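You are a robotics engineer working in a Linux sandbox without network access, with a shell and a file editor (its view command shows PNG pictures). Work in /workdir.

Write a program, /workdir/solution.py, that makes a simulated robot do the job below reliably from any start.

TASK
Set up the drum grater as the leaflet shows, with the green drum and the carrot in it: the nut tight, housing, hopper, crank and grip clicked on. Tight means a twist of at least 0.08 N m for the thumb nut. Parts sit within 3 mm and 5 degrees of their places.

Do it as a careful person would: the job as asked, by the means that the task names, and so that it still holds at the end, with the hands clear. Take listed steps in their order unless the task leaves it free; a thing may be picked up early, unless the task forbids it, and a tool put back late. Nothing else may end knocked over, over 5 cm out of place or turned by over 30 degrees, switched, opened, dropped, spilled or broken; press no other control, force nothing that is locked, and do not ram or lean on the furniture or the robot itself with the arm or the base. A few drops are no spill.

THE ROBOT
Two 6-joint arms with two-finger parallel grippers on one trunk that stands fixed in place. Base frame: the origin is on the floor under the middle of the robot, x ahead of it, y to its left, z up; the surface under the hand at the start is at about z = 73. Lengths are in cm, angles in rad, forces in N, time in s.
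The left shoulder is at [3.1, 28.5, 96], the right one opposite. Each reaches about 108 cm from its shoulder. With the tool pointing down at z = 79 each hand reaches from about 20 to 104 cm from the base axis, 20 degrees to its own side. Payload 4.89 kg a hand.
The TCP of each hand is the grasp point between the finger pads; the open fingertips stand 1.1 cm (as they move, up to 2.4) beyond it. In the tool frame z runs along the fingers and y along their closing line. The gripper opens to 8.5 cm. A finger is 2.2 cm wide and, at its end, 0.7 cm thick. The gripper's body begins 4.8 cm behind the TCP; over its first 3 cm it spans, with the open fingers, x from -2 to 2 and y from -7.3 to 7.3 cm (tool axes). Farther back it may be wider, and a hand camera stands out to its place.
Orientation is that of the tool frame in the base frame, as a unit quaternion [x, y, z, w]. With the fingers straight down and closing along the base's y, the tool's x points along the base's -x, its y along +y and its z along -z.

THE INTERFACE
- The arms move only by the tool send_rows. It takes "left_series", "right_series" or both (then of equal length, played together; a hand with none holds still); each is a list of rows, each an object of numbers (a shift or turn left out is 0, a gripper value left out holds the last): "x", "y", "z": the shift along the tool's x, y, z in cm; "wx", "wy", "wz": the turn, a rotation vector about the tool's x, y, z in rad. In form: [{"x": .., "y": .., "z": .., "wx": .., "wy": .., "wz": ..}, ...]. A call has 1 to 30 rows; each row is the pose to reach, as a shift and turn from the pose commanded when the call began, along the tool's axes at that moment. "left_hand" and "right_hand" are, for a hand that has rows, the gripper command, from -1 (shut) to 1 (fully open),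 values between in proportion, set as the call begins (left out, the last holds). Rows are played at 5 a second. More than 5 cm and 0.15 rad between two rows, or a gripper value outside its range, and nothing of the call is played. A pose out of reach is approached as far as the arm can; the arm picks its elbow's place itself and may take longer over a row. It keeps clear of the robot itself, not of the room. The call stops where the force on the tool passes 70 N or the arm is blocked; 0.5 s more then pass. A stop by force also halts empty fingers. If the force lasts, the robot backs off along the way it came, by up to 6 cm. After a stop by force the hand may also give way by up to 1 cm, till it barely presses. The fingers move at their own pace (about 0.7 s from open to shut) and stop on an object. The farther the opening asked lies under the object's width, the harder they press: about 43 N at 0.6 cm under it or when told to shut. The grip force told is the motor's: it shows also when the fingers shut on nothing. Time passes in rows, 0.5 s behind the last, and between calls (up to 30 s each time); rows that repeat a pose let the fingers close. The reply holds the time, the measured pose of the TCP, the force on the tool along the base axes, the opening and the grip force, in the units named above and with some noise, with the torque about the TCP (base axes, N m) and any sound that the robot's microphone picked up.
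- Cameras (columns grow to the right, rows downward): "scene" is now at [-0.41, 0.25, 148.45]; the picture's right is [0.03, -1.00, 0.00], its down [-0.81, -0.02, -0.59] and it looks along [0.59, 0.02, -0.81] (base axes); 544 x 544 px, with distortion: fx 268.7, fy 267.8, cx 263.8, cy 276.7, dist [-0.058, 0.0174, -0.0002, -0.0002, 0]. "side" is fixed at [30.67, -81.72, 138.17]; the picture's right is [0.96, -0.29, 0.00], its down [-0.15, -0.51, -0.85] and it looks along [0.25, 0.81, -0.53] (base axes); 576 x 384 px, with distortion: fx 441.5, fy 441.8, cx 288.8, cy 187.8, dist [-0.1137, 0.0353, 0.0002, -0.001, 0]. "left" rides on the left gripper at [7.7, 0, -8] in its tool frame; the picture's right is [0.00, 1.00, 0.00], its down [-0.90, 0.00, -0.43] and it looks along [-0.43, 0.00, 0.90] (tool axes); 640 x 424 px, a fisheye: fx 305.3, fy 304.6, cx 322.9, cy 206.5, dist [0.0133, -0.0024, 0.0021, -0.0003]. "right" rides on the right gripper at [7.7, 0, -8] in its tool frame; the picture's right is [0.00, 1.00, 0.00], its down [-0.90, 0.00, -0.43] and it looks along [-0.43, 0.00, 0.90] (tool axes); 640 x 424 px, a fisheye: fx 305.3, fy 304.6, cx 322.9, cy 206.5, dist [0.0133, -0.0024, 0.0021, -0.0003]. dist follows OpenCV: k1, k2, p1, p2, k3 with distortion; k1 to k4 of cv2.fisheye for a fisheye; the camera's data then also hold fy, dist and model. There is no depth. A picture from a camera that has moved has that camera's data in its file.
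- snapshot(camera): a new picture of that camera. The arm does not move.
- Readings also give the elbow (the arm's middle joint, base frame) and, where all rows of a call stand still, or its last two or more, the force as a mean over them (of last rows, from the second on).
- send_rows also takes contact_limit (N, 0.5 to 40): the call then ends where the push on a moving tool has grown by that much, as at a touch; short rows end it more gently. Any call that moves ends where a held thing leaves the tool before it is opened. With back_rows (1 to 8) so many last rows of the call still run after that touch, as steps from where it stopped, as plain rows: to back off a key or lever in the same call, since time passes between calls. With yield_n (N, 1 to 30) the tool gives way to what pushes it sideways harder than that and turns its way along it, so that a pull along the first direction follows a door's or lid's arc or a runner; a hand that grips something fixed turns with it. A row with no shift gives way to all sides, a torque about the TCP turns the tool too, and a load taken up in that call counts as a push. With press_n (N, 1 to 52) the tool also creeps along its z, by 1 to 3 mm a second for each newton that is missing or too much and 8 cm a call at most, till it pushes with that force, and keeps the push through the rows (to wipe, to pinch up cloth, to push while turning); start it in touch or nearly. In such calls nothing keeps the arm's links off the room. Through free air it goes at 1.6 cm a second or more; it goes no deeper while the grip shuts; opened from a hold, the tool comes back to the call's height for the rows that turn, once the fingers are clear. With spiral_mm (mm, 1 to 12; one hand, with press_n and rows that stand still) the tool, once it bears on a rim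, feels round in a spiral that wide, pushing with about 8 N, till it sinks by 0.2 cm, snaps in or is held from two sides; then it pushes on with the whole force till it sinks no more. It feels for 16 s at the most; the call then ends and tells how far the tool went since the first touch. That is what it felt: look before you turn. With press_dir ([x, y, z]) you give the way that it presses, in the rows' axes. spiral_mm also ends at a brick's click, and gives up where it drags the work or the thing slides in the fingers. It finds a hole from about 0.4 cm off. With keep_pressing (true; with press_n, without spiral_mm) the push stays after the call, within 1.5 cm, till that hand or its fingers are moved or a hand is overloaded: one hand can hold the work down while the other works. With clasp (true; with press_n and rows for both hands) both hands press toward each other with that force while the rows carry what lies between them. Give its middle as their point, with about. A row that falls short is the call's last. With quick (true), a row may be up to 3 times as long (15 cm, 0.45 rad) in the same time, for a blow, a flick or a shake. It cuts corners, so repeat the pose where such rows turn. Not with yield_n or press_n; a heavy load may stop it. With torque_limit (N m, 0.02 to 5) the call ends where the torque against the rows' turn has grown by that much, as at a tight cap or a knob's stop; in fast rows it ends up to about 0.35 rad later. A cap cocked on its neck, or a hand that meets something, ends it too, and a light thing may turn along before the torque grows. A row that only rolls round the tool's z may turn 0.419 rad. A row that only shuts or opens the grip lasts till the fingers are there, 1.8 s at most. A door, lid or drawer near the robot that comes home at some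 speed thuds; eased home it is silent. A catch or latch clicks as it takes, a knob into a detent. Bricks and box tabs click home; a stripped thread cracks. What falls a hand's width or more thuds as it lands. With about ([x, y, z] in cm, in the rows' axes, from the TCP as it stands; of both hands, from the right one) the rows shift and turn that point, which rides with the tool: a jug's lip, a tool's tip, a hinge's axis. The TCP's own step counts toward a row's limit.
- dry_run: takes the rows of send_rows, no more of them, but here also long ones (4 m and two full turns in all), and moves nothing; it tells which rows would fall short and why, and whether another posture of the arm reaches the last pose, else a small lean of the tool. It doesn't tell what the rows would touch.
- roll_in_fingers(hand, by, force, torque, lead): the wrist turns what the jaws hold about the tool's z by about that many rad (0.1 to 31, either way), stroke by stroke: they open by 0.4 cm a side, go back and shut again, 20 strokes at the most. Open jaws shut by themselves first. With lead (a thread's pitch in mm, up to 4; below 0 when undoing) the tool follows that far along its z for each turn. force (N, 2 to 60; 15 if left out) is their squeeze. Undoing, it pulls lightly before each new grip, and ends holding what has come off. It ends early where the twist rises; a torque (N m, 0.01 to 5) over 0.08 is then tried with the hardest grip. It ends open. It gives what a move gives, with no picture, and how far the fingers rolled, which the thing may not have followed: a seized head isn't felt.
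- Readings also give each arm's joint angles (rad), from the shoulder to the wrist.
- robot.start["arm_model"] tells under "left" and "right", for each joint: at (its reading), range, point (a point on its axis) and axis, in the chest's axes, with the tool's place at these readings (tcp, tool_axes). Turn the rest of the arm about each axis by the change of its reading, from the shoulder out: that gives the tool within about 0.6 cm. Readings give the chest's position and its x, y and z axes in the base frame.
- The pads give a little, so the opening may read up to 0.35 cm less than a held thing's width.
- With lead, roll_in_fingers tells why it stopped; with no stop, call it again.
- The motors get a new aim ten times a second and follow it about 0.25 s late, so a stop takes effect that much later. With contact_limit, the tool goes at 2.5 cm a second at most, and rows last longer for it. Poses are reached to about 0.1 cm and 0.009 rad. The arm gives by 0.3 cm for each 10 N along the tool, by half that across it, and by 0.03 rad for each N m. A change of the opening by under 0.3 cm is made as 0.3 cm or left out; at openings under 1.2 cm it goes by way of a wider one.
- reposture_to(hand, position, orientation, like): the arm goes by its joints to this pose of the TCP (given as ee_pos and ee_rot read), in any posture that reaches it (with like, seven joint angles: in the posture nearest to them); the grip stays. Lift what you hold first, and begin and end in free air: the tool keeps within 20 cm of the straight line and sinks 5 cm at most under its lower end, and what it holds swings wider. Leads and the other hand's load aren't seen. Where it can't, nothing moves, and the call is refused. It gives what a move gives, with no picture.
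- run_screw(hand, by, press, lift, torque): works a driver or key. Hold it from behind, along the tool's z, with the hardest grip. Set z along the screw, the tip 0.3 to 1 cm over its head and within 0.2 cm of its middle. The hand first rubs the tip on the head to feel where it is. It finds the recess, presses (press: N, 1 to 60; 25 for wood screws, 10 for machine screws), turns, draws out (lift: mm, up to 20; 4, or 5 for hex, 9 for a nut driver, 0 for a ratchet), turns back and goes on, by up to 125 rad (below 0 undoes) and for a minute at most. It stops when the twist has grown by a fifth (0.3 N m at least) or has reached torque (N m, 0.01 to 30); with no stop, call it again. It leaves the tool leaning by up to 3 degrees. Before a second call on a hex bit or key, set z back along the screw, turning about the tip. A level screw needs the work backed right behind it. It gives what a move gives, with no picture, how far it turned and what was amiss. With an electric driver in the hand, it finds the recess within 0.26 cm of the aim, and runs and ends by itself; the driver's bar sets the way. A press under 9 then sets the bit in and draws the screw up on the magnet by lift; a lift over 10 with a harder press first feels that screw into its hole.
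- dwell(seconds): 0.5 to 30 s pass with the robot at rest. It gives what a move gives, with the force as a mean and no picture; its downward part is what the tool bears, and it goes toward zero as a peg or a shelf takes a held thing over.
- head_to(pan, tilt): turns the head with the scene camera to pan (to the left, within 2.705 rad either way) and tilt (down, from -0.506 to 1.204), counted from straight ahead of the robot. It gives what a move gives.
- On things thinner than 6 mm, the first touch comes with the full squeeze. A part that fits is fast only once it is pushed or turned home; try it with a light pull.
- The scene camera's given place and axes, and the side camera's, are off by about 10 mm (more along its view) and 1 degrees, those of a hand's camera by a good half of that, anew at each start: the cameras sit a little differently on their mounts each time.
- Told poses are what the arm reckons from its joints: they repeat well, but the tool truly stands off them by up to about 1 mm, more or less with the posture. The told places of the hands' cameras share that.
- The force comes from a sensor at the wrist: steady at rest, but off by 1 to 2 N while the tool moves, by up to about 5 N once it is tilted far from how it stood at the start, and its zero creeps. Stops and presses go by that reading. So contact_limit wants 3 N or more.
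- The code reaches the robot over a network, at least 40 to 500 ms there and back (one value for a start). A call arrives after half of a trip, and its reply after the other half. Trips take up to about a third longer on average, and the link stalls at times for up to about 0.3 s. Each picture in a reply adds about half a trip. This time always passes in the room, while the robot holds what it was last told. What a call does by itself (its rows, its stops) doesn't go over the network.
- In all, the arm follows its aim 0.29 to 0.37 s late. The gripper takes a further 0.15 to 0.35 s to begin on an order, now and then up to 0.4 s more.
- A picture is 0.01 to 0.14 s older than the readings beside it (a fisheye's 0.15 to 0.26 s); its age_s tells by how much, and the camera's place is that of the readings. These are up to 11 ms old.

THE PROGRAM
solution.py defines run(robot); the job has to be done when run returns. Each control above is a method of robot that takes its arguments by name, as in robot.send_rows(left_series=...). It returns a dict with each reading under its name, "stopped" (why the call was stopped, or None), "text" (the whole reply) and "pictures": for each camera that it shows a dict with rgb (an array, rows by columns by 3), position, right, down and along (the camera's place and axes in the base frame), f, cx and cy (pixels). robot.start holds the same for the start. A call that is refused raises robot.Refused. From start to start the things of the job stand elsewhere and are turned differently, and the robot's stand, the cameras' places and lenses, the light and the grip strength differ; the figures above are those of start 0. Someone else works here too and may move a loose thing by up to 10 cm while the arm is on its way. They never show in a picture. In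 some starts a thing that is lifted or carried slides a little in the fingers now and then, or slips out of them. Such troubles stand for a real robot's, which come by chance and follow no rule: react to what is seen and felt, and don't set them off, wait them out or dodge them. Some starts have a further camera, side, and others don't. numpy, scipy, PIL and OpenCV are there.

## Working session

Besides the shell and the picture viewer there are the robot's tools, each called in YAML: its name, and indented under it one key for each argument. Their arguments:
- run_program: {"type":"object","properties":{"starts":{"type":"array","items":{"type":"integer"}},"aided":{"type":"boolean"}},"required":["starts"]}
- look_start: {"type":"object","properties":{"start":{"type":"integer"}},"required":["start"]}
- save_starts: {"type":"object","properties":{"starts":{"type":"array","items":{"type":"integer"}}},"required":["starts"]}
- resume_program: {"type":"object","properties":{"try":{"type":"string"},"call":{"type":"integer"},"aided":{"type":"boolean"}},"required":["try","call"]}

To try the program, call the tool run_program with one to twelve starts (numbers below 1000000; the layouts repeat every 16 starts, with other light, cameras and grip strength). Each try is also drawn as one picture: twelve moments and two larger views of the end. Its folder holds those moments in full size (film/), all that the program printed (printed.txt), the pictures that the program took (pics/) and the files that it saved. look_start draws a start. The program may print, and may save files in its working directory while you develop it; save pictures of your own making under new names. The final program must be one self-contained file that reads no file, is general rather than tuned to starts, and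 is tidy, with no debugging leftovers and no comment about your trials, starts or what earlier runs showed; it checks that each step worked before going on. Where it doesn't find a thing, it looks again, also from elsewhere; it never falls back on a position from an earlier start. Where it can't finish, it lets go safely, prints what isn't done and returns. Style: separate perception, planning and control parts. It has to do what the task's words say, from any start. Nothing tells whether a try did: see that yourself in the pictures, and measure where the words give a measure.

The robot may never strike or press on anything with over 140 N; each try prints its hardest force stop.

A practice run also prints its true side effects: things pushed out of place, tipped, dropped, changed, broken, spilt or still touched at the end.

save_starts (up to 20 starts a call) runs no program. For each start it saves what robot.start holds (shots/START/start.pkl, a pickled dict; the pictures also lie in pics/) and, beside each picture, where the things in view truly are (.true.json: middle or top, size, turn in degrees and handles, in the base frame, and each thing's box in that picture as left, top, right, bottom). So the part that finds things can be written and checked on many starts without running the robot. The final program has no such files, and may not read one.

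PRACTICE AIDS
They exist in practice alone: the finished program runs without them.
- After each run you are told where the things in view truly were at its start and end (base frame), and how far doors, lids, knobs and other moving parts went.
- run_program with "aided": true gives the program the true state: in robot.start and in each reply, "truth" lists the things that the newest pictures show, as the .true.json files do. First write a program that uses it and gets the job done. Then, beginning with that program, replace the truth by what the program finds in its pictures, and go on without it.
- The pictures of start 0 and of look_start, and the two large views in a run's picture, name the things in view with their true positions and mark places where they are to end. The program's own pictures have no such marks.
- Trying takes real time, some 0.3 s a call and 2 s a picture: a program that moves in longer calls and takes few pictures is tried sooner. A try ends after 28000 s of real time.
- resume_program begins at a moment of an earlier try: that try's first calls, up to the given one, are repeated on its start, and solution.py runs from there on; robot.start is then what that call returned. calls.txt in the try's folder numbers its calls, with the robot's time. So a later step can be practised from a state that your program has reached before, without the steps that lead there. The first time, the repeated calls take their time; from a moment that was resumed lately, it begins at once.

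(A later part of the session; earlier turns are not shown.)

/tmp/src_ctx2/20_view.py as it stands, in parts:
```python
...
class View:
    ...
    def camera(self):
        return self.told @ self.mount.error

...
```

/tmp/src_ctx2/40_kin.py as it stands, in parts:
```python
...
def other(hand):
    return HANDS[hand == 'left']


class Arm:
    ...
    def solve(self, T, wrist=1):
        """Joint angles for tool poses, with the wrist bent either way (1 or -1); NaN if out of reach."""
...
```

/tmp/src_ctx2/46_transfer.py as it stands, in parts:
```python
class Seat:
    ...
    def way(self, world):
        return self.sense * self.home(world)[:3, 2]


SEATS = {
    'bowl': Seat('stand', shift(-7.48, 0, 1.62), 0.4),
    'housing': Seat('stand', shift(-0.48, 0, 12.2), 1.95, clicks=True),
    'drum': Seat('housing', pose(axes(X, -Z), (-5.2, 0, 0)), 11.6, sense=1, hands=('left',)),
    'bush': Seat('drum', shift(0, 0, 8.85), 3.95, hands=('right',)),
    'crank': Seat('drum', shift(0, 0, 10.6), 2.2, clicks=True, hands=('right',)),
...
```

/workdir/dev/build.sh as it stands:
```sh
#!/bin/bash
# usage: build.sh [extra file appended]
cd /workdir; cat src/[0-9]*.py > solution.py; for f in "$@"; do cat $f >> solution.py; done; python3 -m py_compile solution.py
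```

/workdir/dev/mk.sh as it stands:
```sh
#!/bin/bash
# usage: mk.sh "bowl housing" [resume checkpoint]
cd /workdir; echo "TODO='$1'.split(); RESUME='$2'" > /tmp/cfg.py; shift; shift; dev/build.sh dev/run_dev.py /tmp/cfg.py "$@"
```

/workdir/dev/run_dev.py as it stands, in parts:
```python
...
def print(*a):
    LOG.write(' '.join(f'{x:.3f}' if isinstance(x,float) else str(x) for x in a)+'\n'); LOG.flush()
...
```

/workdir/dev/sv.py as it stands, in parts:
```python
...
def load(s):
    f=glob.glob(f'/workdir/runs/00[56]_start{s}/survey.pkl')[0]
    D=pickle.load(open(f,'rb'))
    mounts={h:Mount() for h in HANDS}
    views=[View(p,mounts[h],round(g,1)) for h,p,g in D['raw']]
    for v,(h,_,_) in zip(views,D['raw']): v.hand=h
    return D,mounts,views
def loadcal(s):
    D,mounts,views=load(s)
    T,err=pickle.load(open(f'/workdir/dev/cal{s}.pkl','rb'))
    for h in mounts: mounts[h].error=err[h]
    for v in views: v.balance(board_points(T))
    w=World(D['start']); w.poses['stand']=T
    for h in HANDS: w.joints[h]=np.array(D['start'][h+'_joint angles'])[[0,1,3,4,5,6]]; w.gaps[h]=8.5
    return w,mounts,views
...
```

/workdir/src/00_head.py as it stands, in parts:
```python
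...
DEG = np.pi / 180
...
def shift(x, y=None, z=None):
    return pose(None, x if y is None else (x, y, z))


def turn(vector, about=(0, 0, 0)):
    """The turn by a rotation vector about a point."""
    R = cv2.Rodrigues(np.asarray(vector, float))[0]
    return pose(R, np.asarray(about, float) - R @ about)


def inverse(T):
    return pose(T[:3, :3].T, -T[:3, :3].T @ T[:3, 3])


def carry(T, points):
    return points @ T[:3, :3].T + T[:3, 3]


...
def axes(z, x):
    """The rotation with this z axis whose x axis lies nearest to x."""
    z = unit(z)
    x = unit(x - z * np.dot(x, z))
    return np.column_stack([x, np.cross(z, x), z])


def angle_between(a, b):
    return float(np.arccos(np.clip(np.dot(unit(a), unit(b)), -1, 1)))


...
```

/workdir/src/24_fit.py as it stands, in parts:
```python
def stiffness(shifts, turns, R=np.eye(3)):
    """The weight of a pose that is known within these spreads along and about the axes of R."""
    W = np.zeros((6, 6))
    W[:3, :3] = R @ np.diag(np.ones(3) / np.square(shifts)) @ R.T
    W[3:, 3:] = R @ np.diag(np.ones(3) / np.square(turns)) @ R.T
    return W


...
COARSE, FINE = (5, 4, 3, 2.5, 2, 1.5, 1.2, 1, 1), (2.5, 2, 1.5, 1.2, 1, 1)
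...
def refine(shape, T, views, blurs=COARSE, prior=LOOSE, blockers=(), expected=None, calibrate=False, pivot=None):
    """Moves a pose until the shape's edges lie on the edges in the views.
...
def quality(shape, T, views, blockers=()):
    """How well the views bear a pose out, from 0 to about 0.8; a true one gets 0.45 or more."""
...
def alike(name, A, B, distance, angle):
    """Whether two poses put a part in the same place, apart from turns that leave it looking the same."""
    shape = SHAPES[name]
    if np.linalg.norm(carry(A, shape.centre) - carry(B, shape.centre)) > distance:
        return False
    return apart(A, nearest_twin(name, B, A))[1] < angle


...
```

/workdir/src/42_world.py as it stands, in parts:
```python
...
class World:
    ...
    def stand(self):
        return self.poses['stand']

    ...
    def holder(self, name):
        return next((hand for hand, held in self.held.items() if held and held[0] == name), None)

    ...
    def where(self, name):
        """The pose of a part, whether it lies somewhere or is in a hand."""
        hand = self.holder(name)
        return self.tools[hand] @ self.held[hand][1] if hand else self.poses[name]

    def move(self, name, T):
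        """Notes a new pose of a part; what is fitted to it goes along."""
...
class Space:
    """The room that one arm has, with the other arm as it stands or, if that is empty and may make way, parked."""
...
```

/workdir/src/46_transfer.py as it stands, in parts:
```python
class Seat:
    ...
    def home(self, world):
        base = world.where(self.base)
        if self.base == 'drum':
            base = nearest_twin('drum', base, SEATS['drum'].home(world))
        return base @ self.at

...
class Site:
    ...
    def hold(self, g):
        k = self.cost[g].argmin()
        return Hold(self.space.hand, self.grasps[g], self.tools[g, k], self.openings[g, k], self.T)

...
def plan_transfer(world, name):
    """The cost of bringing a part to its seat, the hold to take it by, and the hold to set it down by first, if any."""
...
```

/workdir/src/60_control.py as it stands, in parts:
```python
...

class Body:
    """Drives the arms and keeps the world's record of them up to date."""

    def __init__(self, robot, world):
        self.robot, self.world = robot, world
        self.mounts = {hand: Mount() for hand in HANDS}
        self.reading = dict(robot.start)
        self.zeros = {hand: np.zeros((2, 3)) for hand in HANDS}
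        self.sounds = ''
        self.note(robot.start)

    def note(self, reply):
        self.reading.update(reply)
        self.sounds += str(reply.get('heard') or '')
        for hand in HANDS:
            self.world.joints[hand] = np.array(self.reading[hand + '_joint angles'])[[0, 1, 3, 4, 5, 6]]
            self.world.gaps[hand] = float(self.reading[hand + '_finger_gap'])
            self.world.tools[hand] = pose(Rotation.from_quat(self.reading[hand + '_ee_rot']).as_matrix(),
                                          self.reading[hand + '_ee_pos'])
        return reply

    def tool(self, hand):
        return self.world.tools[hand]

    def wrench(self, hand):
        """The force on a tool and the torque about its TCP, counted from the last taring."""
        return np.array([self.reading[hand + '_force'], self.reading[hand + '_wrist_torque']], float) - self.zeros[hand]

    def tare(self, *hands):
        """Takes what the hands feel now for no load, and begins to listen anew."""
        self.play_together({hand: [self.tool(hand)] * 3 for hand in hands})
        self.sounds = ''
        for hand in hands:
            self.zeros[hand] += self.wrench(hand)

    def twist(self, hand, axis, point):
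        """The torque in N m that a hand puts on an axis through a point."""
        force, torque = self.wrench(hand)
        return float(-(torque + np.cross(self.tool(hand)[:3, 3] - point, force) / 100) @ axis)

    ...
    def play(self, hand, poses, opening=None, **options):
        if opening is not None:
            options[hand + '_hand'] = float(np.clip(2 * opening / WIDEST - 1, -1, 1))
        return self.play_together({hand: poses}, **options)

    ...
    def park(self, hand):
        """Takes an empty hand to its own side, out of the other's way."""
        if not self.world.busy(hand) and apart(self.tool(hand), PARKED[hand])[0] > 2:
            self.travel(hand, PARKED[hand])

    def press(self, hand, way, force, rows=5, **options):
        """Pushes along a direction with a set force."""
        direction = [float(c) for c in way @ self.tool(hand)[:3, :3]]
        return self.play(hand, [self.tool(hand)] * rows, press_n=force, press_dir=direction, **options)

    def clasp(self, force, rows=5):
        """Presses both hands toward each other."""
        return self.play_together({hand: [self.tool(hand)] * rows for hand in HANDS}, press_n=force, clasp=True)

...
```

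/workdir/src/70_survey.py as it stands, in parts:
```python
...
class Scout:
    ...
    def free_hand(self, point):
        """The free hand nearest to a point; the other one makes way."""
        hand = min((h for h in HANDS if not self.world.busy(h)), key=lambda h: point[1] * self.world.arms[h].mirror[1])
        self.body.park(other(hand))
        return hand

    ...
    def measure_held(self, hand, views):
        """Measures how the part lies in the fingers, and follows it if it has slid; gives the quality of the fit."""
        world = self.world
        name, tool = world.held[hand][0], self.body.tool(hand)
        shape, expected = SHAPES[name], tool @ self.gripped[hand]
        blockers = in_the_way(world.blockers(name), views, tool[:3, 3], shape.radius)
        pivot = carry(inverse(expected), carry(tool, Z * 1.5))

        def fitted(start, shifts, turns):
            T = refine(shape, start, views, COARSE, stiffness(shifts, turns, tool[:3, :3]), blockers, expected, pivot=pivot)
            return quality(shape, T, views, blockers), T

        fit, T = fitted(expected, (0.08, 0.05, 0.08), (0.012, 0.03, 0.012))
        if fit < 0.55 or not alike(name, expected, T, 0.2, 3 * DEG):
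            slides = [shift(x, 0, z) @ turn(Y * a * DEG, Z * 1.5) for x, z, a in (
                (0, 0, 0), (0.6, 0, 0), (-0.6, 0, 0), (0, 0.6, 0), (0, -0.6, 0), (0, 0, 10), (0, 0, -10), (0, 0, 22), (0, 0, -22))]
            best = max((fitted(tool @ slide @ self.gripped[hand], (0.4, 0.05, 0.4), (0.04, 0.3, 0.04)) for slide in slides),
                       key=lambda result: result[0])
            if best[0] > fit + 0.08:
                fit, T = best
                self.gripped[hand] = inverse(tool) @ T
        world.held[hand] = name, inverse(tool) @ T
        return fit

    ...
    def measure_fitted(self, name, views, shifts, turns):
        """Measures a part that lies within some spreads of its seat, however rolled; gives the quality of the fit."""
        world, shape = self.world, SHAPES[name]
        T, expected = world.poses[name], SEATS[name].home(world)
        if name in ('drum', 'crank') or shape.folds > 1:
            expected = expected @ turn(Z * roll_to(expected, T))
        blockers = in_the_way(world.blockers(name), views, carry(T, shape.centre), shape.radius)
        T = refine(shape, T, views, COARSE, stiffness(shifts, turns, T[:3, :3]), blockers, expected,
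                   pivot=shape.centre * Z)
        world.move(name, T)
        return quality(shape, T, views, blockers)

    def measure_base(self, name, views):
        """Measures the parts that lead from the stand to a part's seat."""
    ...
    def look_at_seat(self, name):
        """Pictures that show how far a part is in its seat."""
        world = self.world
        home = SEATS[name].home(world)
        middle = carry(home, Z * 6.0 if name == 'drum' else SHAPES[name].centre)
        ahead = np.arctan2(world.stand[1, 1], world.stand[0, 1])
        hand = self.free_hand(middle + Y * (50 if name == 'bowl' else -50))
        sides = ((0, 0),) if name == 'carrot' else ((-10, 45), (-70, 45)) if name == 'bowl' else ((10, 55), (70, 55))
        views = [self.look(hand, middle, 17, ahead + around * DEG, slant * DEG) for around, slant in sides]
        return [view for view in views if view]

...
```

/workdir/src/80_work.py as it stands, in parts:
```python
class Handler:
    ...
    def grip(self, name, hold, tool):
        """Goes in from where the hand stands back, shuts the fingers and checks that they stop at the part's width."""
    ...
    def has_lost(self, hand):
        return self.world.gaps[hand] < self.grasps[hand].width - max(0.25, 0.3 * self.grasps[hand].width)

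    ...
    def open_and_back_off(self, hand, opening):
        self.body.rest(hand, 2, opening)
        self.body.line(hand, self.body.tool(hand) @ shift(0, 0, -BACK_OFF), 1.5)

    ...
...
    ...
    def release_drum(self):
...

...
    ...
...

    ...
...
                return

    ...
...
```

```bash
                raise Setback(f'there is no way to take the {name}')
            self.pick(name, take, views)
            if not leave:
                return
            self.set_down(leave)
        raise Setback(f'the {name} cannot be held as its seat needs it')

    def retake(self, name):
        """Takes hold of a part that is partly in its seat; gives the hold."""
        world, seat = self.world, SEATS[name]
        for hand in seat.hands:
            hold = seat_site(Space(world, hand, [name], making_way=True), name, at=world.poses[name]).best()
            if hold:
                self.body.park(other(hand))
                self.body.travel(hand, hold.tool @ shift(0, 0, -BACK_OFF), hold.opening)
                return hold
        raise Setback(f'there is no way to take the {name} in its seat')

    def release_drum(self):
        if self.world.steadying:
            self.world.steadying = False
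            self.open_and_back_off('left', 7.5)

    def steady_drum(self):
        """Holds the drum in the housing by its flange, and pushes it home."""
        if not self.world.steadying:
            hold = self.retake('drum')
            self.grip('drum', hold, hold.tool)
            self.world.steadying = True
        self.body.press('left', SEATS['drum'].way(self.world), 4, 4)


THREAD_PITCH = 0.125
FREE_RUN = 26.0   # how far in rad the nut can be spun on without meeting the crank
TIGHT = 0.2       # the twist in N m to which it is done up


class Fitter:
    """Puts parts in their seats."""

    def __init__(self, body, scout, handler):
        self.body, self.scout, self.handler, self.world = body, scout, handler, body.world

    def short_of(self, name):
        """How far the held part still is from where it is to be let go."""
        return SEATS[name].miss(self.world, self.world.where(name))[0] - SEATS[name].drop

    def line_up(self, hand, name):
        """Brings the held part before its seat, measuring both; gives the hold at the seat."""
        body, world, scout, handler, seat = self.body, self.world, self.scout, self.handler, SEATS[name]
        hold = seat_site(Space(world, hand, making_way=True), name, [handler.present_grasp(hand)]).best()
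        if not hold:
            raise Setback(f'the {name} cannot reach its seat as it is held')

        def before_seat(distance):
            return shift(-seat.way(world) * (seat.lead + distance)) @ handler.tool_for(hand, seat.release(world), hold.tool)

        body.park(other(hand))
        body.travel(hand, before_seat(STANDOFF + 3))
        views = [body.picture(hand)]
        handler.check_hold(hand, views)
        scout.measure_base(name, views)
        body.line(hand, before_seat(STANDOFF), 1.5)
        now = [body.picture(hand)]
        if name == 'drum':
            mouth = carry(world.poses['housing'], -5.0 * X)
            now += filter(None, [scout.look('right', mouth, 22, np.arctan2(world.stand[1, 1], world.stand[0, 1]) + 0.5, 55 * DEG)])
        handler.check_hold(hand, now)
        scout.measure_base(name, views + now)
        body.line(hand, before_seat(0.3), 1.0)
        return hold

    def advance(self, hand, name, beyond):
        """Moves the held part toward a little beyond its place, until it touches."""
        seat, body = SEATS[name], self.body
        distance = self.short_of(name) + beyond
        for stretch, pace in ((distance - 2.5, 0.35), (min(distance, 2.5), 0.15)):
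            if stretch > 0 and body.line(hand, shift(seat.way(self.world) * stretch) @ body.tool(hand), pace, contact_limit=5):
                return

    def slide_in(self, hand, name):
        """Slides the held part into its seat, feeling round where it is held up; tells whether it got there."""
        seat = SEATS[name]
        slack = 0.45 if seat.push or name == 'pusher' else 0.25
        for _ in range(4):
            self.advance(hand, name, 0 if seat.drop else 0.3)
            before = self.short_of(name)
            if before < slack or self.handler.has_lost(hand):
                break
            self.body.press(hand, seat.way(self.world), 8, 3, spiral_mm=4)
            if self.short_of(name) < slack or before - self.short_of(name) < 0.15:
                break
        return self.short_of(name) < slack + 0.2 and not self.handler.has_lost(hand)

    def click(self, hand, name):
        """Pushes the held part until it clicks; tells whether that was heard. The crank is pushed against the left hand."""
        body, seat = self.body, SEATS[name]

        def push(force, rows):
            body.clasp(force, rows) if name == 'crank' else body.press(hand, seat.way(self.world), force, rows)

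        for share in (1.0, 1.35):
            if 'snap' not in body.sounds:
                push(share * seat.push, 7)
        push(1.5, 6)
        return 'snap' in body.sounds

    def screw_on(self, hand, hold):
        """Turns the nut on, stroke by stroke, until the drum takes a tight twist; tells whether it did."""
        body, world = self.body, self.world
        axis, centre = SEATS['nut'].way(world), SEATS['nut'].home(world)[:3, 3]
        first, last = free_turn(Space(world, hand), body.tool(hand), axis, centre, hold.opening)
        self.advance(hand, 'nut', -0.5)
        nominal, angle, turned = body.tool(hand), 0.0, 0.0

        def swing_to(goal, step, **options):
            nonlocal angle
            angles = np.linspace(angle, goal, 2 + int(abs(goal - angle) / step))[1:]
            depth = (body.tool(hand) - nominal)[:3, 3] @ axis
            lead = THREAD_PITCH / (2 * np.pi) * (angles - angle) * (goal > angle)
            stopped = body.play(hand, [shift(axis * (depth + d)) @ turn(axis * a, centre) @ nominal
                                       for a, d in zip(angles, lead)], **options)
            reached = rotation_vector(body.tool(hand) @ inverse(turn(axis * angles[-1]) @ nominal)) @ axis + angles[-1]
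            angle = reached - 2 * np.pi * (reached > angles[-1] + 0.3)
            return stopped

        def twist():
            body.rest('left', 3)
            return body.twist('left', -axis, centre)

        while turned < 2.5 * FREE_RUN:
            if angle > last - 0.3:
                body.rest(hand, 1, hold.opening)
                swing_to(first, 0.4, quick=True)
                body.rest(hand, 1, 0)
                if self.handler.has_lost(hand):
                    return False
            begun = angle
            if turned < 4:
                stopped = swing_to(min(last, angle + 4), 0.14, press_n=5, press_dir=[float(c) for c in axis @ body.tool(hand)[:3, :3]])
            elif turned + last - angle < FREE_RUN:
                stopped = swing_to(last, 0.4, quick=True, torque_limit=0.3)
            else:
                stopped = swing_to(last, 0.14, torque_limit=TIGHT)
            turned += max(angle - begun, 0.2)
            if stopped and twist() > 0.5 * TIGHT:
                for _ in range(6):
                    if min(twist(), twist()) > TIGHT:
                        return turned > 0.5 * FREE_RUN
                    swing_to(angle + 0.04, 0.02)
        return False

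    def withdraw(self, hand, name):
        seat = SEATS[name]
        distance = seat.lead + STANDOFF - self.short_of(name)
        if distance > 0:
            self.body.line(hand, shift(-seat.way(self.world) * distance) @ self.body.tool(hand), 0.4, contact_limit=12)

    def fit(self, name):
        """One attempt at one of the leaflet's steps."""
        body, world, scout, handler, seat = self.body, self.world, self.scout, self.handler, SEATS[name]
        backed = seat.base in ('drum', 'crank')
        if not backed:
            handler.release_drum()
        if not world.holder(name) and name not in world.poses:
            scout.hunt(name)
        begun = not world.holder(name) and seat.begun(world, world.poses[name])
        if not world.holder(name) and not begun:
            handler.fetch(name)
        if backed:
            handler.steady_drum()
        if begun:
            hold = handler.retake(name)
            handler.take(name, hold, hold.tool)
        else:
            hold = self.line_up(world.holder(name), name)
        hand = hold.hand
        body.tare(*(HANDS if backed else [hand]))
        if name == 'nut':
            done = self.screw_on(hand, hold)
        else:
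            if not self.slide_in(hand, name):
                self.withdraw(hand, name)
                raise Setback(f'the {name} did not go into its seat')
            if name == 'grip':
                handler.release_drum()
            done = not seat.push or self.click(hand, name)
        if name == 'drum':
            world.poses[name], world.held[hand], world.steadying = world.where(name), None, True
        else:
            handler.let_go(hand, hold.opening)
        if seat.drop:
            world.poses[name] = seat.home(world)
        if not scout.seated(name, scout.look_at_seat(name)) or not done:
            raise Setback(f'the {name} is not home')
        world.fitted.append(name)
E
python3 - <<'E'
p='/workdir/src/46_transfer.py'; s=open(p).read()
s=s.replace('''def seat_site(space, name, grasps=None):
    seat, world = SEATS[name], space.world
    site = Site(space, name, seat.release(world), seat.way(world), seat.lead + STANDOFF, grasps, (1.6, 1.0, 0.5), 0.2)
''','''def seat_site(space, name, grasps=None, at=None):
    """The holds that bring a part into its seat, or that take it at a pose in which it is there already."""
    seat, world = SEATS[name], space.world
    T, travel = (seat.release(world), seat.lead + STANDOFF) if at is None else (at, 0.0)
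    site = Site(space, name, T, seat.way(world), travel, grasps, (1.6, 1.0, 0.5), 0.2)
''')
s=s.replace('''SAFE_RESTS = {''','''def resting_hold(space, name, grasp):
    """The best hold for setting down a part that is held with a grasp, or None."""
    for _, T in sorted(resting_poses(space.world, name), key=lambda rest: rest[0]):
        hold = Site(space, name, T, grasps=[grasp]).best()
        if hold:
            return hold
    return None


def free_turn(space, tool, axis, centre, opening):
    """How far back and how far on the open hand can turn about an axis, as two angles."""
    ends = []
    for sense in (-1, 1):
        angles = sense * np.arange(0, 5.6, 0.1)
        q = space.arm.solve([shift(axis * 1.0) @ turn(axis * a, centre) @ tool for a in angles])
        fine = (np.abs(np.diff(q, axis=0)).max(axis=1) < 0.35) & (space.clearance(q[1:], opening) > 0.02) & (q[1:, 2] > 0.3)
        ends.append(angles[np.append(fine, False).argmin()])
    return max(ends[0], ends[1] - 5.6), ends[1]


SAFE_RESTS = {''')
s=s.replace("def plan_transfer(world, name, stopping=True):","def plan_transfer(world, name):").replace("if stopping and cost >","if cost >")
open(p,'w').write(s)
E
cat > src/90_job.py <<'E'


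# ---------------------------------------------------------------- job

ATTEMPTS = 7


class Job:
    """Works through the leaflet."""

    def __init__(self, robot, world=None):
        self.world = world or World(robot.start)
        self.body = Body(robot, self.world)
        self.scout = Scout(self.body)
        self.handler = Handler(self.body, self.scout)
        self.fitter = Fitter(self.body, self.scout, self.handler)

    def prepare(self):
        self.scout.find_stand()
        self.scout.survey()
        self.scout.take_stock()

    def step(self, name):
        for attempt in range(ATTEMPTS):
            try:
                if attempt:
                    self.recover(name, attempt)
                return self.fitter.fit(name)
            except Setback as setback:
                print(f'{name}: {setback}')
        raise Setback(f'the {name} could not be fitted')

    def recover(self, name, attempt):
        """Sorts out what became of a part after a setback."""
        world, handler = self.world, self.handler
        hand = world.holder(name)
        if hand:
            self.body.rest(hand, 3)
            if handler.has_lost(hand):
                handler.let_go(hand, handler.grasps[hand].opening(1.0))
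            elif attempt % 2 == 0:
                handler.put_aside(hand)

    def finish(self):
        self.handler.release_drum()
        for hand in HANDS:
            self.body.park(hand)


def run(robot):
    job = Job(robot)
    job.prepare()
    for name in SEATS:
        job.step(name)
    job.finish()
E
python3 - <<'E'
p='/workdir/dev/run_dev.py'; s=open(p).read()
s=s.replace("if h=='right' and W.held['left'] and len(opts) else ''","if W.steadying and len(opts) else ''")
s=s.replace("h='left' if ('left_series' in kw or kw.get('hand')=='left') else 'right'","h='right' if ('right_series' in kw or kw.get('hand')=='right') else 'left'")
s=s.replace("('LF %s %s'%(np.round(np.array(r['left_force'])@R,1),np.round(np.array(r['left_wrist_torque'])@R,2)))","('LF %s %s LP %s'%(np.round(np.array(r['left_force'])@R,1),np.round(np.array(r['left_wrist_torque'])@R,2),carry(inverse(W.board),np.array(r['left_ee_pos'])).round(2)))")
s=s.replace("carry(inverse(W.stand),np.array(r[h+'_ee_pos'])).round(2) if len(opts) and 'stand' in W.poses","carry(inverse(W.board),np.array(r[h+'_ee_pos'])).round(2) if len(opts) and 'stand' in W.poses")
s=s.replace("'at',carry(inverse(W.stand),T[:3,3]).round(2))","'at',carry(inverse(W.board),T[:3,3]).round(2))")
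a=s.index("hook(Scout,'measure_fitted'")
s=s[:a]+'''hook(Scout,'measure_fitted',lambda r,b,name,views,sh,tu:show('fitted' if sh!=0.3 else 'seated',name,views[-1:] if sh!=0.3 else views,b,r,pic=sh==0.3 or name==CUR.get('base')))
hook(Scout,'measure_stand',lambda r,b,views:show('stand','stand',views[-1:],b,r,pic=CUR.get('base')=='stand'))
hook(Scout,'seated',lambda r,b,name,views:print(' SEATED',name,r,np.round(SEATS[name].miss(W,W.poses[name])*np.array([1,1,1/DEG]),2)))
hook(Fitter,'advance',lambda r,b,hand,name,beyond:print(' advanced',name,'short',JOB.fitter.short_of(name)))
hook(Fitter,'slide_in',lambda r,b,hand,name:print(' slid in',name,r,'short',JOB.fitter.short_of(name)))
hook(Fitter,'click',lambda r,b,hand,name:print(' CLICK',name,r,JOB.body.sounds,'short',JOB.fitter.short_of(name)))
hook(Fitter,'screw_on',lambda r,b,hand,hold:print(' SCREWED',r,JOB.body.sounds,'short',JOB.fitter.short_of('nut')))
hook(Handler,'pick',lambda r,b,name,hold,views:print(' picked',name,hold.hand,'tilt',hold.grasp.tilt,'w',hold.grasp.width,'open',hold.opening))
CUR={}
def finish(proxy,body):
    pickle.dump(dict(raw=proxy.raw,mounts={h:m.error for h,m in body.mounts.items()}),open('raw.pkl','wb'))
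    for k in range(0,len(IMS),40):
        ims=IMS[k:k+40]; S=np.zeros((240*-(-len(ims)//8),1920,3),np.uint8)
        for i,m in enumerate(ims): S[i//8*240:i//8*240+240,i%8*240:i%8*240+240]=m
        Image.fromarray(S).save(f'ov{k//40}.png')
def world_state(w): return dict(w.__dict__,arms={h:a.__dict__ for h,a in w.arms.items()})
def checkpoint(tag,proxy,body):
    print(f'== {tag} after call {proxy.n} real {time.time()-T0:.0f} cpu {time.process_time():.0f}')
    pickle.dump(dict(world=world_state(W),mounts={h:m.error for h,m in body.mounts.items()},n=proxy.n),open(f'ck_{tag}.pkl','wb'))
def restore(path,proxy):
    D=pickle.load(open(path,'rb')); w=World.__new__(World); w.__dict__.update(D['world']); arms={}
    for h,d in w.arms.items(): arms[h]=Arm.__new__(Arm); arms[h].__dict__.update(d)
    w.arms=arms
    if 'board' not in w.__dict__:
        w.board=w.stand; w.level=w.board[2,3]; w.fitted=['stand','bowl','housing','drum']; w.poses['drum']=w.where('drum'); w.held['left']=None; w.steadying=True
    job=Job(proxy,w); proxy.n=D['n']
    for h in HANDS: job.body.mounts[h].error=D['mounts'][h]
    return job
_step=Job.step
def step(self,name):
    CUR['base']=SEATS[name].base; checkpoint(name,self.body.robot,self.body); _step(self,name)
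Job.step=step
_init=Job.__init__
def init(self,robot,world=None):
    global W,JOB
    _init(self,robot,world); W=self.world; JOB=self
Job.__init__=init
_run=run
def run(robot):
    global T0
    proxy=Proxy(robot); T0=time.time()
    try:
        if not TODO: _run(proxy)
        else:
            job=restore(RESUME,proxy) if RESUME else Job(proxy)
            if not RESUME: job.prepare()
            for name in TODO: job.step(name)
        checkpoint('end',proxy,JOB.body)
    except Exception:
        print(traceback.format_exc()); _print(traceback.format_exc()[-400:])
    finally:
        finish(proxy,JOB.body); _print('real',round(time.time()-T0),'cpu',round(time.process_time()))
'''
s=s.replace("def overlay(view,items,sz=320,pad=25)","def overlay(view,items,sz=240,pad=20)")
s=s.replace("def show(label,name,views,before):","def show(label,name,views,before,q=None,pic=True):")
s=s.replace("round(float(quality(SHAPES[name],T,views,bl)),2),'moved',d[:3]@R,","'%.2f'%(quality(SHAPES[name],T,views,bl) if q is None else q),'moved',(d[:3]@R).round(2),")
s=s.replace("    for v in views:\n        im=","    for v in views if pic else []:\n        im=")
s=s.replace("show('held',W.held[hand][0],views,b)","show('held',W.held[hand][0],views,b,r)")
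open(p,'w').write(s)
E
cat > dev/log.sh <<'E'
#!/bin/bash
# short log of a run: everything but plain calls
grep -v " pic \(right\|left\)" /workdir/runs/$1/log.txt | awk '/^  #/{ if ($0 ~ /heard|TOUCH|stopped|press_n/) print substr($0,1,215); next} {print substr($0,1,170)}' | sed 's/stopped in row//; s/ hand)/)/; s/press_dir=\[[^]]*\]//; s/contact_limit/cl/; s/  */ /g'
E
chmod +x dev/log.sh; cat dev/t7.py; cat dev/sv.py
```

```text
exec(open('/workdir/dev/sv.py').read())
for n in SEATS: print(n,len(grasps_of(n)),end='; ')
print()
_cr=cheapest_route
def cheapest_route(*a):
    global LAST
    LAST=_cr(*a); return LAST
for s in map(int,sys.argv[1:]):
    w,mounts,views=loadcal(s); w.poses=pickle.load(open(f'dev/inv{s}.pkl','rb'))
    w.poses['pot']=w.stand@shift(48,29,-1.2)
    out=[]
    for n in SEATS:
        t=time.time(); p=plan_transfer(w,n,not w.held['left']); note=''
        if p[0]>3.5 and w.held['left']:
            keep=w.held['left'],w.where('drum'); w.held['left']=None; w.poses['drum']=keep[1]
            p=plan_transfer(w,n); note='(free)'; w.held['left']=keep[0]; del w.poses['drum']
        if p[1] is None: out.append(f'{n} NONE {time.time()-t:.0f}s')
        else:
            out.append(f'{n}{note} c{LAST[0]:.1f} '+'>'.join(f'{a.space.hand[0]}{a.grasps[g].tilt}/{angle_between(a.hold(g).tool[:3,2],-Z)/DEG:.0f}/{angle_between(b.hold(g).tool[:3,2],-Z)/DEG:.0f}' for a,b,g in LAST[1])+f' {time.time()-t:.0f}s')
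        home=SEATS[n].home(w)
        if n=='drum' and p:
            h=LAST[1][-1][1].hold(LAST[1][-1][2]); w.held['left']=('drum',inverse(h.tool)@home); w.tools['left']=h.tool; w.joints['left']=w.arms['left'].solve(h.tool)[0]; w.gaps['left']=5.7; del w.poses['drum']
        else: w.poses[n]=home
        if n=='grip' and w.held['left']: w.poses['drum']=w.where('drum'); w.held['left']=None
    print(s,' | '.join(out),flush=True)
exec(open('/workdir/dev/lib.py').read())
def truth(s):
    T={}
    for f in glob.glob(f'/workdir/shots/{s%16}/pics/*.true.json'):
        for t in json.load(open(f))['things']: T[t['name']]=t
    return T
NAMES={'bowl':'catch bowl','drum':'green grating drum','spare drum':'yellow grating drum','bush':'white bush','carrot':'carrot piece','pusher':'wooden pusher','housing':'grater housing','crank':'grater crank','nut':'thumb nut','grip':'black crank grip','hopper':'grater hopper','stand':'grater stand','leaflet':'grater leaflet','pot':'stock pot'}
def load(s):
    f=glob.glob(f'/workdir/runs/00[56]_start{s}/survey.pkl')[0]
    D=pickle.load(open(f,'rb'))
    mounts={h:Mount() for h in HANDS}
    views=[View(p,mounts[h],round(g,1)) for h,p,g in D['raw']]
    for v,(h,_,_) in zip(views,D['raw']): v.hand=h
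    return D,mounts,views
def loadcal(s):
    D,mounts,views=load(s)
    T,err=pickle.load(open(f'/workdir/dev/cal{s}.pkl','rb'))
    for h in mounts: mounts[h].error=err[h]
    for v in views: v.balance(board_points(T))
    w=World(D['start']); w.poses['stand']=T
    for h in HANDS: w.joints[h]=np.array(D['start'][h+'_joint angles'])[[0,1,3,4,5,6]]; w.gaps[h]=8.5
    return w,mounts,views
def loadrun(run,ck='end'):
    R=pickle.load(open(f'/workdir/runs/{run}/raw.pkl','rb')); D=pickle.load(open(f'/workdir/runs/{run}/ck_{ck}.pkl','rb'))
    w=World.__new__(World); w.__dict__.update(D['world']); arms={}
    for h,d in w.arms.items(): arms[h]=Arm.__new__(Arm); arms[h].__dict__.update(d)
    w.arms=arms; mounts={h:Mount() for h in HANDS}
    for h in HANDS: mounts[h].error=R['mounts'][h]
    V={}
    for n,h,p,g in R['raw']:
        V[n]=View(p,mounts[h],round(g,1)); V[n].balance(board_points(w.stand))
    return w,V
def rel(A,B):
    D=inverse(A)@B; return D[:3,3], (rotation_vector(D)/DEG).round(1)
```

```bash
cd /workdir; sed -i "s/w=World(D\['start'\]); w.poses\['stand'\]=T/w=World(D['start']); w.board=w.poses['stand']=T; w.level=T[2,3]/" dev/sv.py
cat > dev/t7.py <<'E'
exec(open('/workdir/dev/sv.py').read())
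_cr=cheapest_route
def cheapest_route(*a):
    global LAST
    LAST=_cr(*a); return LAST
def staged(s,upto=None,quiet=False):
    w,mounts,views=loadcal(s); w.poses=pickle.load(open(f'dev/inv{s}.pkl','rb'))
    w.poses['pot']=w.stand@shift(48,29,-1.2)
    out=[]
    for n in SEATS:
        if n==upto: return w
        t=time.time(); note=''
        if n=='hopper': w.steadying=False
        if n=='drum' or not quiet:
            p=plan_transfer(w,n)
            if p[0]>9 and w.steadying:
                w.steadying=False; p=plan_transfer(w,n); note='(free)'; w.steadying=True
            if p[1] is None: out.append(f'{n} NONE {time.time()-t:.0f}s')
            else:
                out.append(f'{n}{note} c{LAST[0]:.1f} '+'>'.join(f'{a.space.hand[0]}{a.grasps[g].tilt}/{angle_between(a.hold(g).tool[:3,2],-Z)/DEG:.0f}/{angle_between(b.hold(g).tool[:3,2],-Z)/DEG:.0f}' for a,b,g in LAST[1])+f' {time.time()-t:.0f}s')
                h=LAST[1][-1][1].hold(LAST[1][-1][2])
                if n=='nut': out[-1]+=str(np.round(free_turn(Space(w,'right',['nut']),shift(-SEATS[n].way(w))@h.tool,SEATS[n].way(w),SEATS[n].home(w)[:3,3],h.opening),1))
        if n=='drum':
            w.steadying=True; w.tools['left']=h.tool; w.joints['left']=w.arms['left'].solve(h.tool)[0]; w.gaps['left']=5.7
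        w.poses[n]=SEATS[n].home(w); w.fitted.append(n)
    print(s,' | '.join(out),flush=True)
if __name__=='__main__':
    for s in map(int,sys.argv[1:]): staged(s)
E
cat > /tmp/x.py <<'E'
_so=Fitter.screw_on
def so(self,hand,hold):
    r=_so(self,hand,hold); body,world=self.body,self.world
    axis, centre = SEATS['nut'].way(world), SEATS['nut'].home(world)[:3, 3]
    for j in range(14):
        body.play(hand,[turn(axis*0.03,centre)@body.tool(hand)]*3)
        print('  more',body.twist(hand,axis,centre),body.twist('left',-axis,centre),'roll',world.joints[hand][5],body.sounds)
        if 'crack' in body.sounds or 'pop' in body.sounds or body.twist('left',-axis,centre)>0.8: break
    return r
Fitter.screw_on=so
E
dev/mk.sh "bush crank nut grip" /workdir/runs/007_start3/ck_end.pkl /tmp/x.py; export OPENBLAS_NUM_THREADS=1; python3 dev/t7.py 3 5
```

```text
3 bowl c0.2 l15/26/26 0s | housing c1.5 r45/53/45 4s | drum c0.7 l0/2/0 3s | bush c1.4 r0/2/90 4s | crank c1.2 r0/2/90 1s | nut c1.2 r0/1/90 2s[-2.6  3. ] | grip c2.3 r60/27/30 2s | hopper c0.2 r15/5/15 0s | carrot c1.6 l0/1/0 13s | pusher c0.4 l0/2/0 2s
5 bowl c0.2 l15/25/26 0s | housing c11.2 l120/13/23>r30/60/30>l45/45/45 1s | drum c0.7 l0/4/30 1s | bush c2.5 r30/29/75 1s | crank NONE 1s | nut c5.5 r30/31/75 6s[-0.3  0.4] | grip c5.6 r105/18/17>r60/28/33 6s | hopper c0.3 r30/30/30 0s | carrot c1.7 l0/0/0 11s | pusher c0.4 l0/0/0 1s
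```

resume_program:
  try: "007_start3"
  call: 117

```text
start 3: the program ran to its end; ended at 367 s after 49 calls; force stops 0; side effects: gr drum is still touched; gr crank is still touched; picture: runs/011_start3/film.png
truly, at the start (base frame, cm): catch bowl middle [43.8, 6.9, 76.2], turned 33.0 degrees; green grating drum middle [54.9, 24.6, 78.2], turned 113.0 degrees; white bush middle [52.1, -27.2, 75.0], turned -88.0 degrees; carrot piece middle [61.4, 10.2, 76.0], turned -144.0 degrees; wooden pusher middle [70.8, -1.7, 78.4], turned 75.0 degrees; grater housing middle [47.1, -8.0, 77.0], turned 5.0 degrees; grater crank middle [56.9, -33.1, 76.4], turned -90.0 degrees; thumb nut middle [58.6, -18.1, 75.1], turned 31.0 degrees; black crank grip middle [43.1, -23.7, 75.3], turned -158.0 degrees; grater hopper middle [76.3, -19.9, 75.6], turned 82.0 degrees; grater stand middle [61.4, -2.5, 78.6], turned -90.0 degrees; yellow grating drum middle [45.4, 24.6, 78.2], turned 167.0 degrees; grey parts board middle [56.9, -2.0, 74.9], turned -90.0 degrees; grater leaflet middle [94.8, 20.5, 86.3], turned -91.0 degrees; stock pot lid middle [90.4, -55.0, 94.4], turned -78.0 degrees
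truly, at the end (base frame, cm): catch bowl middle [61.3, 0.4, 77.8], turned 5.0 degrees; green grating drum middle [61.4, -7.5, 86.5], turned -100.0 degrees; white bush middle [61.4, -10.9, 86.6], turned 178.0 degrees; carrot piece middle [61.4, 10.2, 76.0], turned -144.0 degrees; wooden pusher middle [70.8, -1.7, 78.4], turned 75.0 degrees; grater housing middle [61.4, -6.6, 88.1], turned -91.0 degrees; grater crank middle [61.4, -13.2, 83.5], turned -97.0 degrees; thumb nut middle [58.6, -18.1, 75.1], turned 31.0 degrees; black crank grip middle [43.1, -23.7, 75.3], turned -158.0 degrees; grater hopper middle [76.4, -20.0, 75.6], turned 83.0 degrees; grater stand middle [61.4, -2.5, 78.6], turned -90.0 degrees; grey parts board middle [56.9, -2.0, 74.9], turned -90.0 degrees; yellow grating drum middle [45.4, 24.6, 78.2], turned 170.0 degrees; grater leaflet middle [94.8, 20.5, 86.3], turned -91.0 degrees
 return _wrapit(obj, method, *args, **kwds)
    result = getattr(arr, method)(*args, **kwds)
numpy._core._exceptions._UFuncOutputCastingError: Cannot cast ufunc 'multiply' output from dtype('float64') to dtype('bool') with casting rule 'same_kind'

real 266 cpu 13
```

```bash
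cd /workdir; dev/log.sh 011_start3 | cut -c1-250
```

```text
== bush after call 117 real 0 cpu 1
 examine bush im0 q 0.74 moved [ 0.01 -0.09 0.06] [-0.7 0.3 0. ] at [20.21 -9.24 0.01]
 confirm bush im2 q 0.76 moved [-0. 0.01 -0.01] [-0. -0. -0.] at [20.21 -9.22 0. ]
 held bush im3 q 0.56 moved [-0.02 -0. -0.03] [0. 0.2 0. ] at [20.2 -9.29 3.99]
 picked bush right tilt 0 w 3.180 open 5.380
 #129 t270 l4 press_n=4 F [-3.4 0.3 0.3] M [-0. -0.02 -0.09] gap 5.640 P [-5.84 -0.02 12.8 ] LF [-3.4 0.3 0.3] [-0. -0.02 -0.09] LP [-5.84 -0.02 12.8 ] 
 held bush im4 q 0.70 moved [ 0.04 -0.01 -0.05] [0. 0.7 0.4] at [12.23 0.04 12.03]
 stand stand im5 q 0.74 moved [ 0.1 -0.04 -0.07] [0. 0. 0.] at [ 0.1 -0.03 -0.07]
 fitted housing im5 q 0.77 moved [-0.03 -0. 0.01] [0. 0.1 0.4] at [-0.38 -0.04 12.13]
 fitted drum im5 q 0.38 moved [ 0.03 -0.04 0.03] [ 0.6 -0. -0.4] at [-5.58 -0.04 12.12]
 held bush im6 q 0.70 moved [ 0.01 -0. -0.01] [-0. -0.5 -0.3] at [ 9.2 -0.11 12.03]
 stand stand im7 q 0.74 moved [-0. -0. -0.01] [0. 0. 0.] at [ 0.09 -0.03 -0.08]
 fitted housing im7 q 0.79 moved [0. 0. 0.01] [ 0. 0. -0.] at [-0.38 -0.04 12.13]
 fitted drum im7 q 0.45 moved [-0. -0. -0.01] [-0.1 -0.1 -0.1] at [-5.58 -0.02 12.1 ]
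 #137 t288 r18 cl=5 F [-3.6 -0.8 2.5] M [ 0.17 -0.3 -0.27] gap 3.080 P [ 7.13 -0.05 12.13] LF [-1.1 0.3 0.2] [-0.02 -0.06 -0. ] LP [-5.84 -0.02 12.8 ] 14 (right): TOUCH 
 advanced bush short 0.546
 #138 t306 r3 press_n=8 spiral_mm=4 F [ 5.4 -11. -1.8] M [ 0.14 -0.45 -0. ] gap 3.040 P [ 6.19 0.41 12.95] LF [-7.4 5.2 0.8] [0.03 0.09 0.45] LP [-6.1 0.19 12.85] {'the right tool
 ['the right tool went since the first touch: [0.46, 0.42, 0.78]', 'heard: pop']
 slid in bush True short -0.397
 stand stand im8 q 0.59 moved [-0.1 0.04 0.12] [-0. -0. -0.] at [-0. 0. 0.04]
 fitted housing im8 q 0.61 moved [-0.04 0.01 0.02] [-0. -0.3 0. ] at [-0.52 0.02 12.27]
 fitted drum im8 q 0.39 moved [-0.02 0.02 0.09] [ 0. -0.9 0.8] at [-5.73 -0.03 12.21]
 seated bush im9 q 0.80 moved [ 0.39 -0.34 -0.4 ] [ 0. -1.3 0.2] at [ 3.27 -0.01 12.41]
 SEATED bush True [0.15 0.06 1.38]
== crank after call 144 real 162 cpu 8
 examine crank im11 q 0.66 moved [ 0.01 -0.04 -0.03] [ 1.6 0.7 -0.1] at [23.02 -4.41 0.76]
 confirm crank im13 q 0.79 moved [-0.01 -0.03 0.06] [-0. -0. -0.] at [23.01 -4.44 0.81]
 held crank im14 q 0.76 moved [-0.01 0.01 -0.06] [-0.2 0.6 0.4] at [22.97 -4.48 4.79]
 picked crank right tilt 15 w 1.960 open 4.160
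 #156 t343 l4 press_n=4 F [-4.6 -0.4 1.3] M [0.1 0.23 0.04] gap 5.640 P [-5.81 0. 12.86] LF [-4.6 -0.4 1.3] [0.1 0.23 0.04] LP [-5.81 0. 12.86] 
 held crank im15 q 0.58 moved [ 0.11 0.02 -0.11] [-0.3 -1.2 -0.3] at [12.1 0.12 12.28]
 stand stand im16 q 0.66 moved [ 0.02 0.01 -0.05] [ 0. -0. -0.1] at [ 0.02 0. -0.01]
 fitted housing im16 q 0.67 moved [ 0.04 -0.03 -0.02] [-0. 0.2 -0. ] at [-0.46 -0.01 12.2 ]
 fitted drum im16 q 0.00 moved [ 0.01 0.01 -0.04] [ 0. 0.7 -0.4] at [-5.66 -0. 12.19]
 held crank im17 q 0.65 moved [-0.02 -0.01 -0.01] [0.2 0.2 0.1] at [ 9.19 -0.02 12.28]
 stand stand im18 q 0.60 moved [ 0.01 -0.01 -0.01] [ 0. -0. -0.1] at [ 0.03 -0.02 -0.02]
 fitted housing im18 q 0.63 moved [-0. 0.01 0. ] [ 0. -0. 0.] at [-0.46 -0.02 12.19]
 fitted drum im18 q 0.00 moved [-0. -0.01 -0. ] [-0. 0. -0.1] at [-5.66 -0.01 12.18]
 #164 t355 r18 cl=5 F [-1.4 -1.7 1.5] M [ 0.21 -0.33 -0.16] gap 1.960 P [ 9.87 -0.05 12.87] LF [-1.6 0.1 0.5] [0.09 0.11 0.05] LP [-5.84 0. 12.85] 4 (right): TOUCH 
 advanced crank short 2.101
 #165 t365 r3 press_n=8 spiral_mm=4 F [ 0.5 -1.2 1.4] M [ 0.18 -0.27 -0.13] gap 1.960 P [ 7.6 -0.14 13.06] LF [-1. -0.2 0.9] [ 0.07 0. -0.02] LP [-6.07 0.03 12.86] stopped in 
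 ['the right tool went since the first touch: [-0.09, 2.13, 0.17]', ' 3 (right): it sank and bears again, or is held from two sides; the commanded
 slid in crank True short -0.149
Traceback (most recent call last):
 File "solution.py", line 2234, in run
 for name in TODO: job.step(name)
 ~~~~~~~~^^^^^^
 File "solution.py", line 2218, in step
 CUR['base']=SEATS[name].base; checkpoint(name,self.body.robot,self.body); _step(self,name)
 ~~~~~^^^^^^^^^^^
 File "solution.py", line 2106, in step
 return self.fitter.fit(name)
 ~~~~~~~~~~~~~~~^^^^^^
 File "solution.py", line 2069, in fit
 done = not seat.push or self.click(hand, name)
 ~~~~~~~~~~^^^^^^^^^^^^
 File "solution.py", line 2177, in g
 r=f(self,*a,**k); after(r,before,*a,**k); return r
 File "solution.py", line 1986, in click
 push(share * seat.push, 7)
 ~~~~^^^^^^^^^^^^^^^^^^^^^^
 File "solution.py", line 1982, in push
 body.clasp(force, rows) if name == 'crank' else body.press(hand, seat.way(self.world), force, rows)
 ~~~~~~~~~~^^^^^^^^^^^^^
 File "solution.py", line 1545, in clasp
 return self.play_together({hand: [self.tool(hand)] * rows for hand in HANDS}, press_n=force, clasp=True)
 ~~~~~~~~~~~~~~~~~~^^^^^^^^^^^^^^^^^^^^^^^^^^^^^^^^^^^^^^^^^^^^^^^^^^^^^^^^^^^^^^^^^^^^^^^^^^^^^^^
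 File "solution.py", line 1488, in play_together
 reply = self.note(self.robot.send_rows(**options))
 ~~~~~~~~~~~~~~~~~~~~^^^^^^^^^^^
 File "solution.py", line 2164, in call
 opts={a:(np.round(b,2) if not isinstance(b,str) else b) for a,b in kw.items() if 'series' not in a}
 ~~~~~~~~^^^^^
numpy._core._exceptions._UFuncOutputCastingError: Cannot cast ufunc 'multiply' output from dtype('float64') to dtype('bool') with casting rule 'same_kind'
```

```bash
cd /workdir
cat > dev/sub.py <<'E'
def sub(p,*pairs):
    p='/workdir/'+p; s=open(p).read()
    for a,b in pairs:
        assert a in s,(p,a)
        s=s.replace(a,b)
    open(p,'w').write(s)
def between(p,a,b,new):
    p='/workdir/'+p; s=open(p).read(); i=s.index(a); j=s.index(b,i) if b else len(s)
    open(p,'w').write(s[:i]+new+s[j:])
E
python3 - <<'E'
exec(open('/workdir/dev/sub.py').read())
sub('dev/run_dev.py',("if not isinstance(b,str) else b","if not isinstance(b,(str,bool)) else b"))
between('src/60_control.py','    def press(','    def clasp','''    def pressing(self, hand, way, force):
        """The options of a call in which a hand keeps pushing along a direction."""
        return dict(press_n=force, press_dir=[float(c) for c in way @ self.tool(hand)[:3, :3]])

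    def eased(self, hand, way):
        """The tool's pose, shifted so that it gives way to the force across a direction."""
        force = self.wrench(hand)[0]
        return shift(np.clip(GIVE * (force - way * (force @ way)), -0.2, 0.2)) @ self.tool(hand)

    def press(self, hand, way, force, rows=5, **options):
        """Pushes along a direction with a set force."""
        return self.play(hand, [self.tool(hand)] * rows, **self.pressing(hand, way, force), **options)

''')
sub('src/60_control.py',('class Body:','GIVE = 0.03   # how far in cm an arm gives for each newton\n\n\nclass Body:'),
("self.sounds += str(reply.get('heard') or '')","""heard = str(reply.get('heard') or '')
        self.sounds += heard
        self.popped = self.popped or 'pop' in heard"""),
("        self.sounds = ''\n        self.note(","        self.sounds = ''\n        self.popped = False   # whether a clip was heard to come undone\n        self.note("))
between('src/80_work.py','    def slide_in','    def click','''    def wiggle(self, hand, way, radius):
        """Pushes lightly while giving way sideways, going round a small circle and rocking about the way."""
        body = self.body
        middle, across = body.eased(hand, way), axes(way, Z + 0.1 * X)[:, :2]
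        centre = self.world.where(self.world.held[hand][0])[:3, 3]
        phases = np.linspace(0, 2 * np.pi, 10) if radius else []
        poses = [shift(radius * across @ [np.cos(a), np.sin(a)]) @ turn(way * 0.25 * radius * np.sin(2 * a), centre) @ middle
                 for a in phases]
        body.play(hand, poses + [middle] * 4, **body.pressing(hand, way, 7))

    def slide_in(self, hand, name):
        """Slides the held part into its seat, feeling round where it is held up; tells whether it got there."""
        seat, way = SEATS[name], SEATS[name].way(self.world)
        slack = 0.4 if seat.push or name == 'pusher' else 0.2
        self.advance(hand, name, 0 if seat.drop else 0.3)
        radii = [0, 0.08, 0.15]
        while radii and self.short_of(name) > slack and not seat.drop and not self.handler.has_lost(hand):
            before, radius = self.short_of(name), radii.pop(0)
            if radius and before > seat.lead - 0.5:
                self.body.press(hand, way, 7, 3, spiral_mm=4)
                radii = []
            else:
                self.wiggle(hand, way, radius)
            if slack < self.short_of(name) < before - 0.4:
                self.advance(hand, name, 0.3)
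                radii = [0, 0.08, 0.15]
        return self.short_of(name) < slack + 0.25 and not self.handler.has_lost(hand)

''')
sub('src/80_work.py',('''    def withdraw(''','''    def refit_housing(self):
        """Presses the housing on again after its clip has come undone."""
        body, handler = self.body, self.handler
        handler.release_drum()
        name = 'hopper' if 'hopper' in self.world.fitted else 'housing'
        hold = handler.retake(name)
        handler.grip(name, hold, hold.tool)
        body.tare(hold.hand)
        self.click(hold.hand, 'housing')
        body.popped = False
        handler.open_and_back_off(hold.hand, hold.opening)

    def withdraw('''),
('''        self.body.press('left', SEATS['drum'].way(self.world), 4, 4)
''','''            self.scout.measure_base('crank', self.scout.look_at_seat('bush'))
        self.body.press('left', SEATS['drum'].way(self.world), 4, 4)
'''),
('''        if not backed:
            handler.release_drum()
''','''        if body.popped and 'housing' in world.fitted and not world.holder(name):
            self.refit_housing()
        if not backed:
            handler.release_drum()
'''))
sub('src/70_survey.py',
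('''        hand = self.free_hand(middle + Y * (50 if name == 'bowl' else -50))
''','''        hand = 'left' if name == 'bowl' else 'right'
        self.body.park(other(hand))
'''),
('''        def fitted(start, shifts, turns):
            T = refine(shape, start, views, COARSE, stiffness(shifts, turns, tool[:3, :3]), blockers, expected, pivot=pivot)
            return quality(shape, T, views, blockers), T

        fit, T = fitted(expected, (0.08, 0.05, 0.08), (0.012, 0.03, 0.012))
        if fit < 0.55 or not alike(name, expected, T, 0.2, 3 * DEG):''','''        sight = axes(carry(tool, Z * 1.5) - views[0].camera[:3, 3], tool[:3, 0])

        def fitted(start, shifts, turns):
            T = refine(shape, start, views, COARSE, stiffness(shifts, turns, sight), blockers, expected, pivot=pivot)
            return quality(shape, T, views, blockers), T

        fit, T = fitted(expected, (0.08, 0.05, 0.025 * len(views)), (0.008, 0.015, 0.012))
        if fit < 0.55 or not alike(name, expected, T, 0.15, 3 * DEG):'''),
("        pivot = carry(inverse(expected), carry(tool, Z * 1.5))\n\n","        pivot = carry(inverse(expected), carry(tool, Z * 1.5))\n"),
('''        world.move(name, T)
        return quality(shape, T, views, blockers)

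    def measure_base''','''        fit = quality(shape, T, views, blockers)
        if fit > 0.2:
            world.move(name, T)
        return fit

    def measure_base'''))
E
dev/mk.sh "bush crank nut grip" /workdir/runs/007_start3/ck_end.pkl /tmp/x.py
```

```text
(no output)
```

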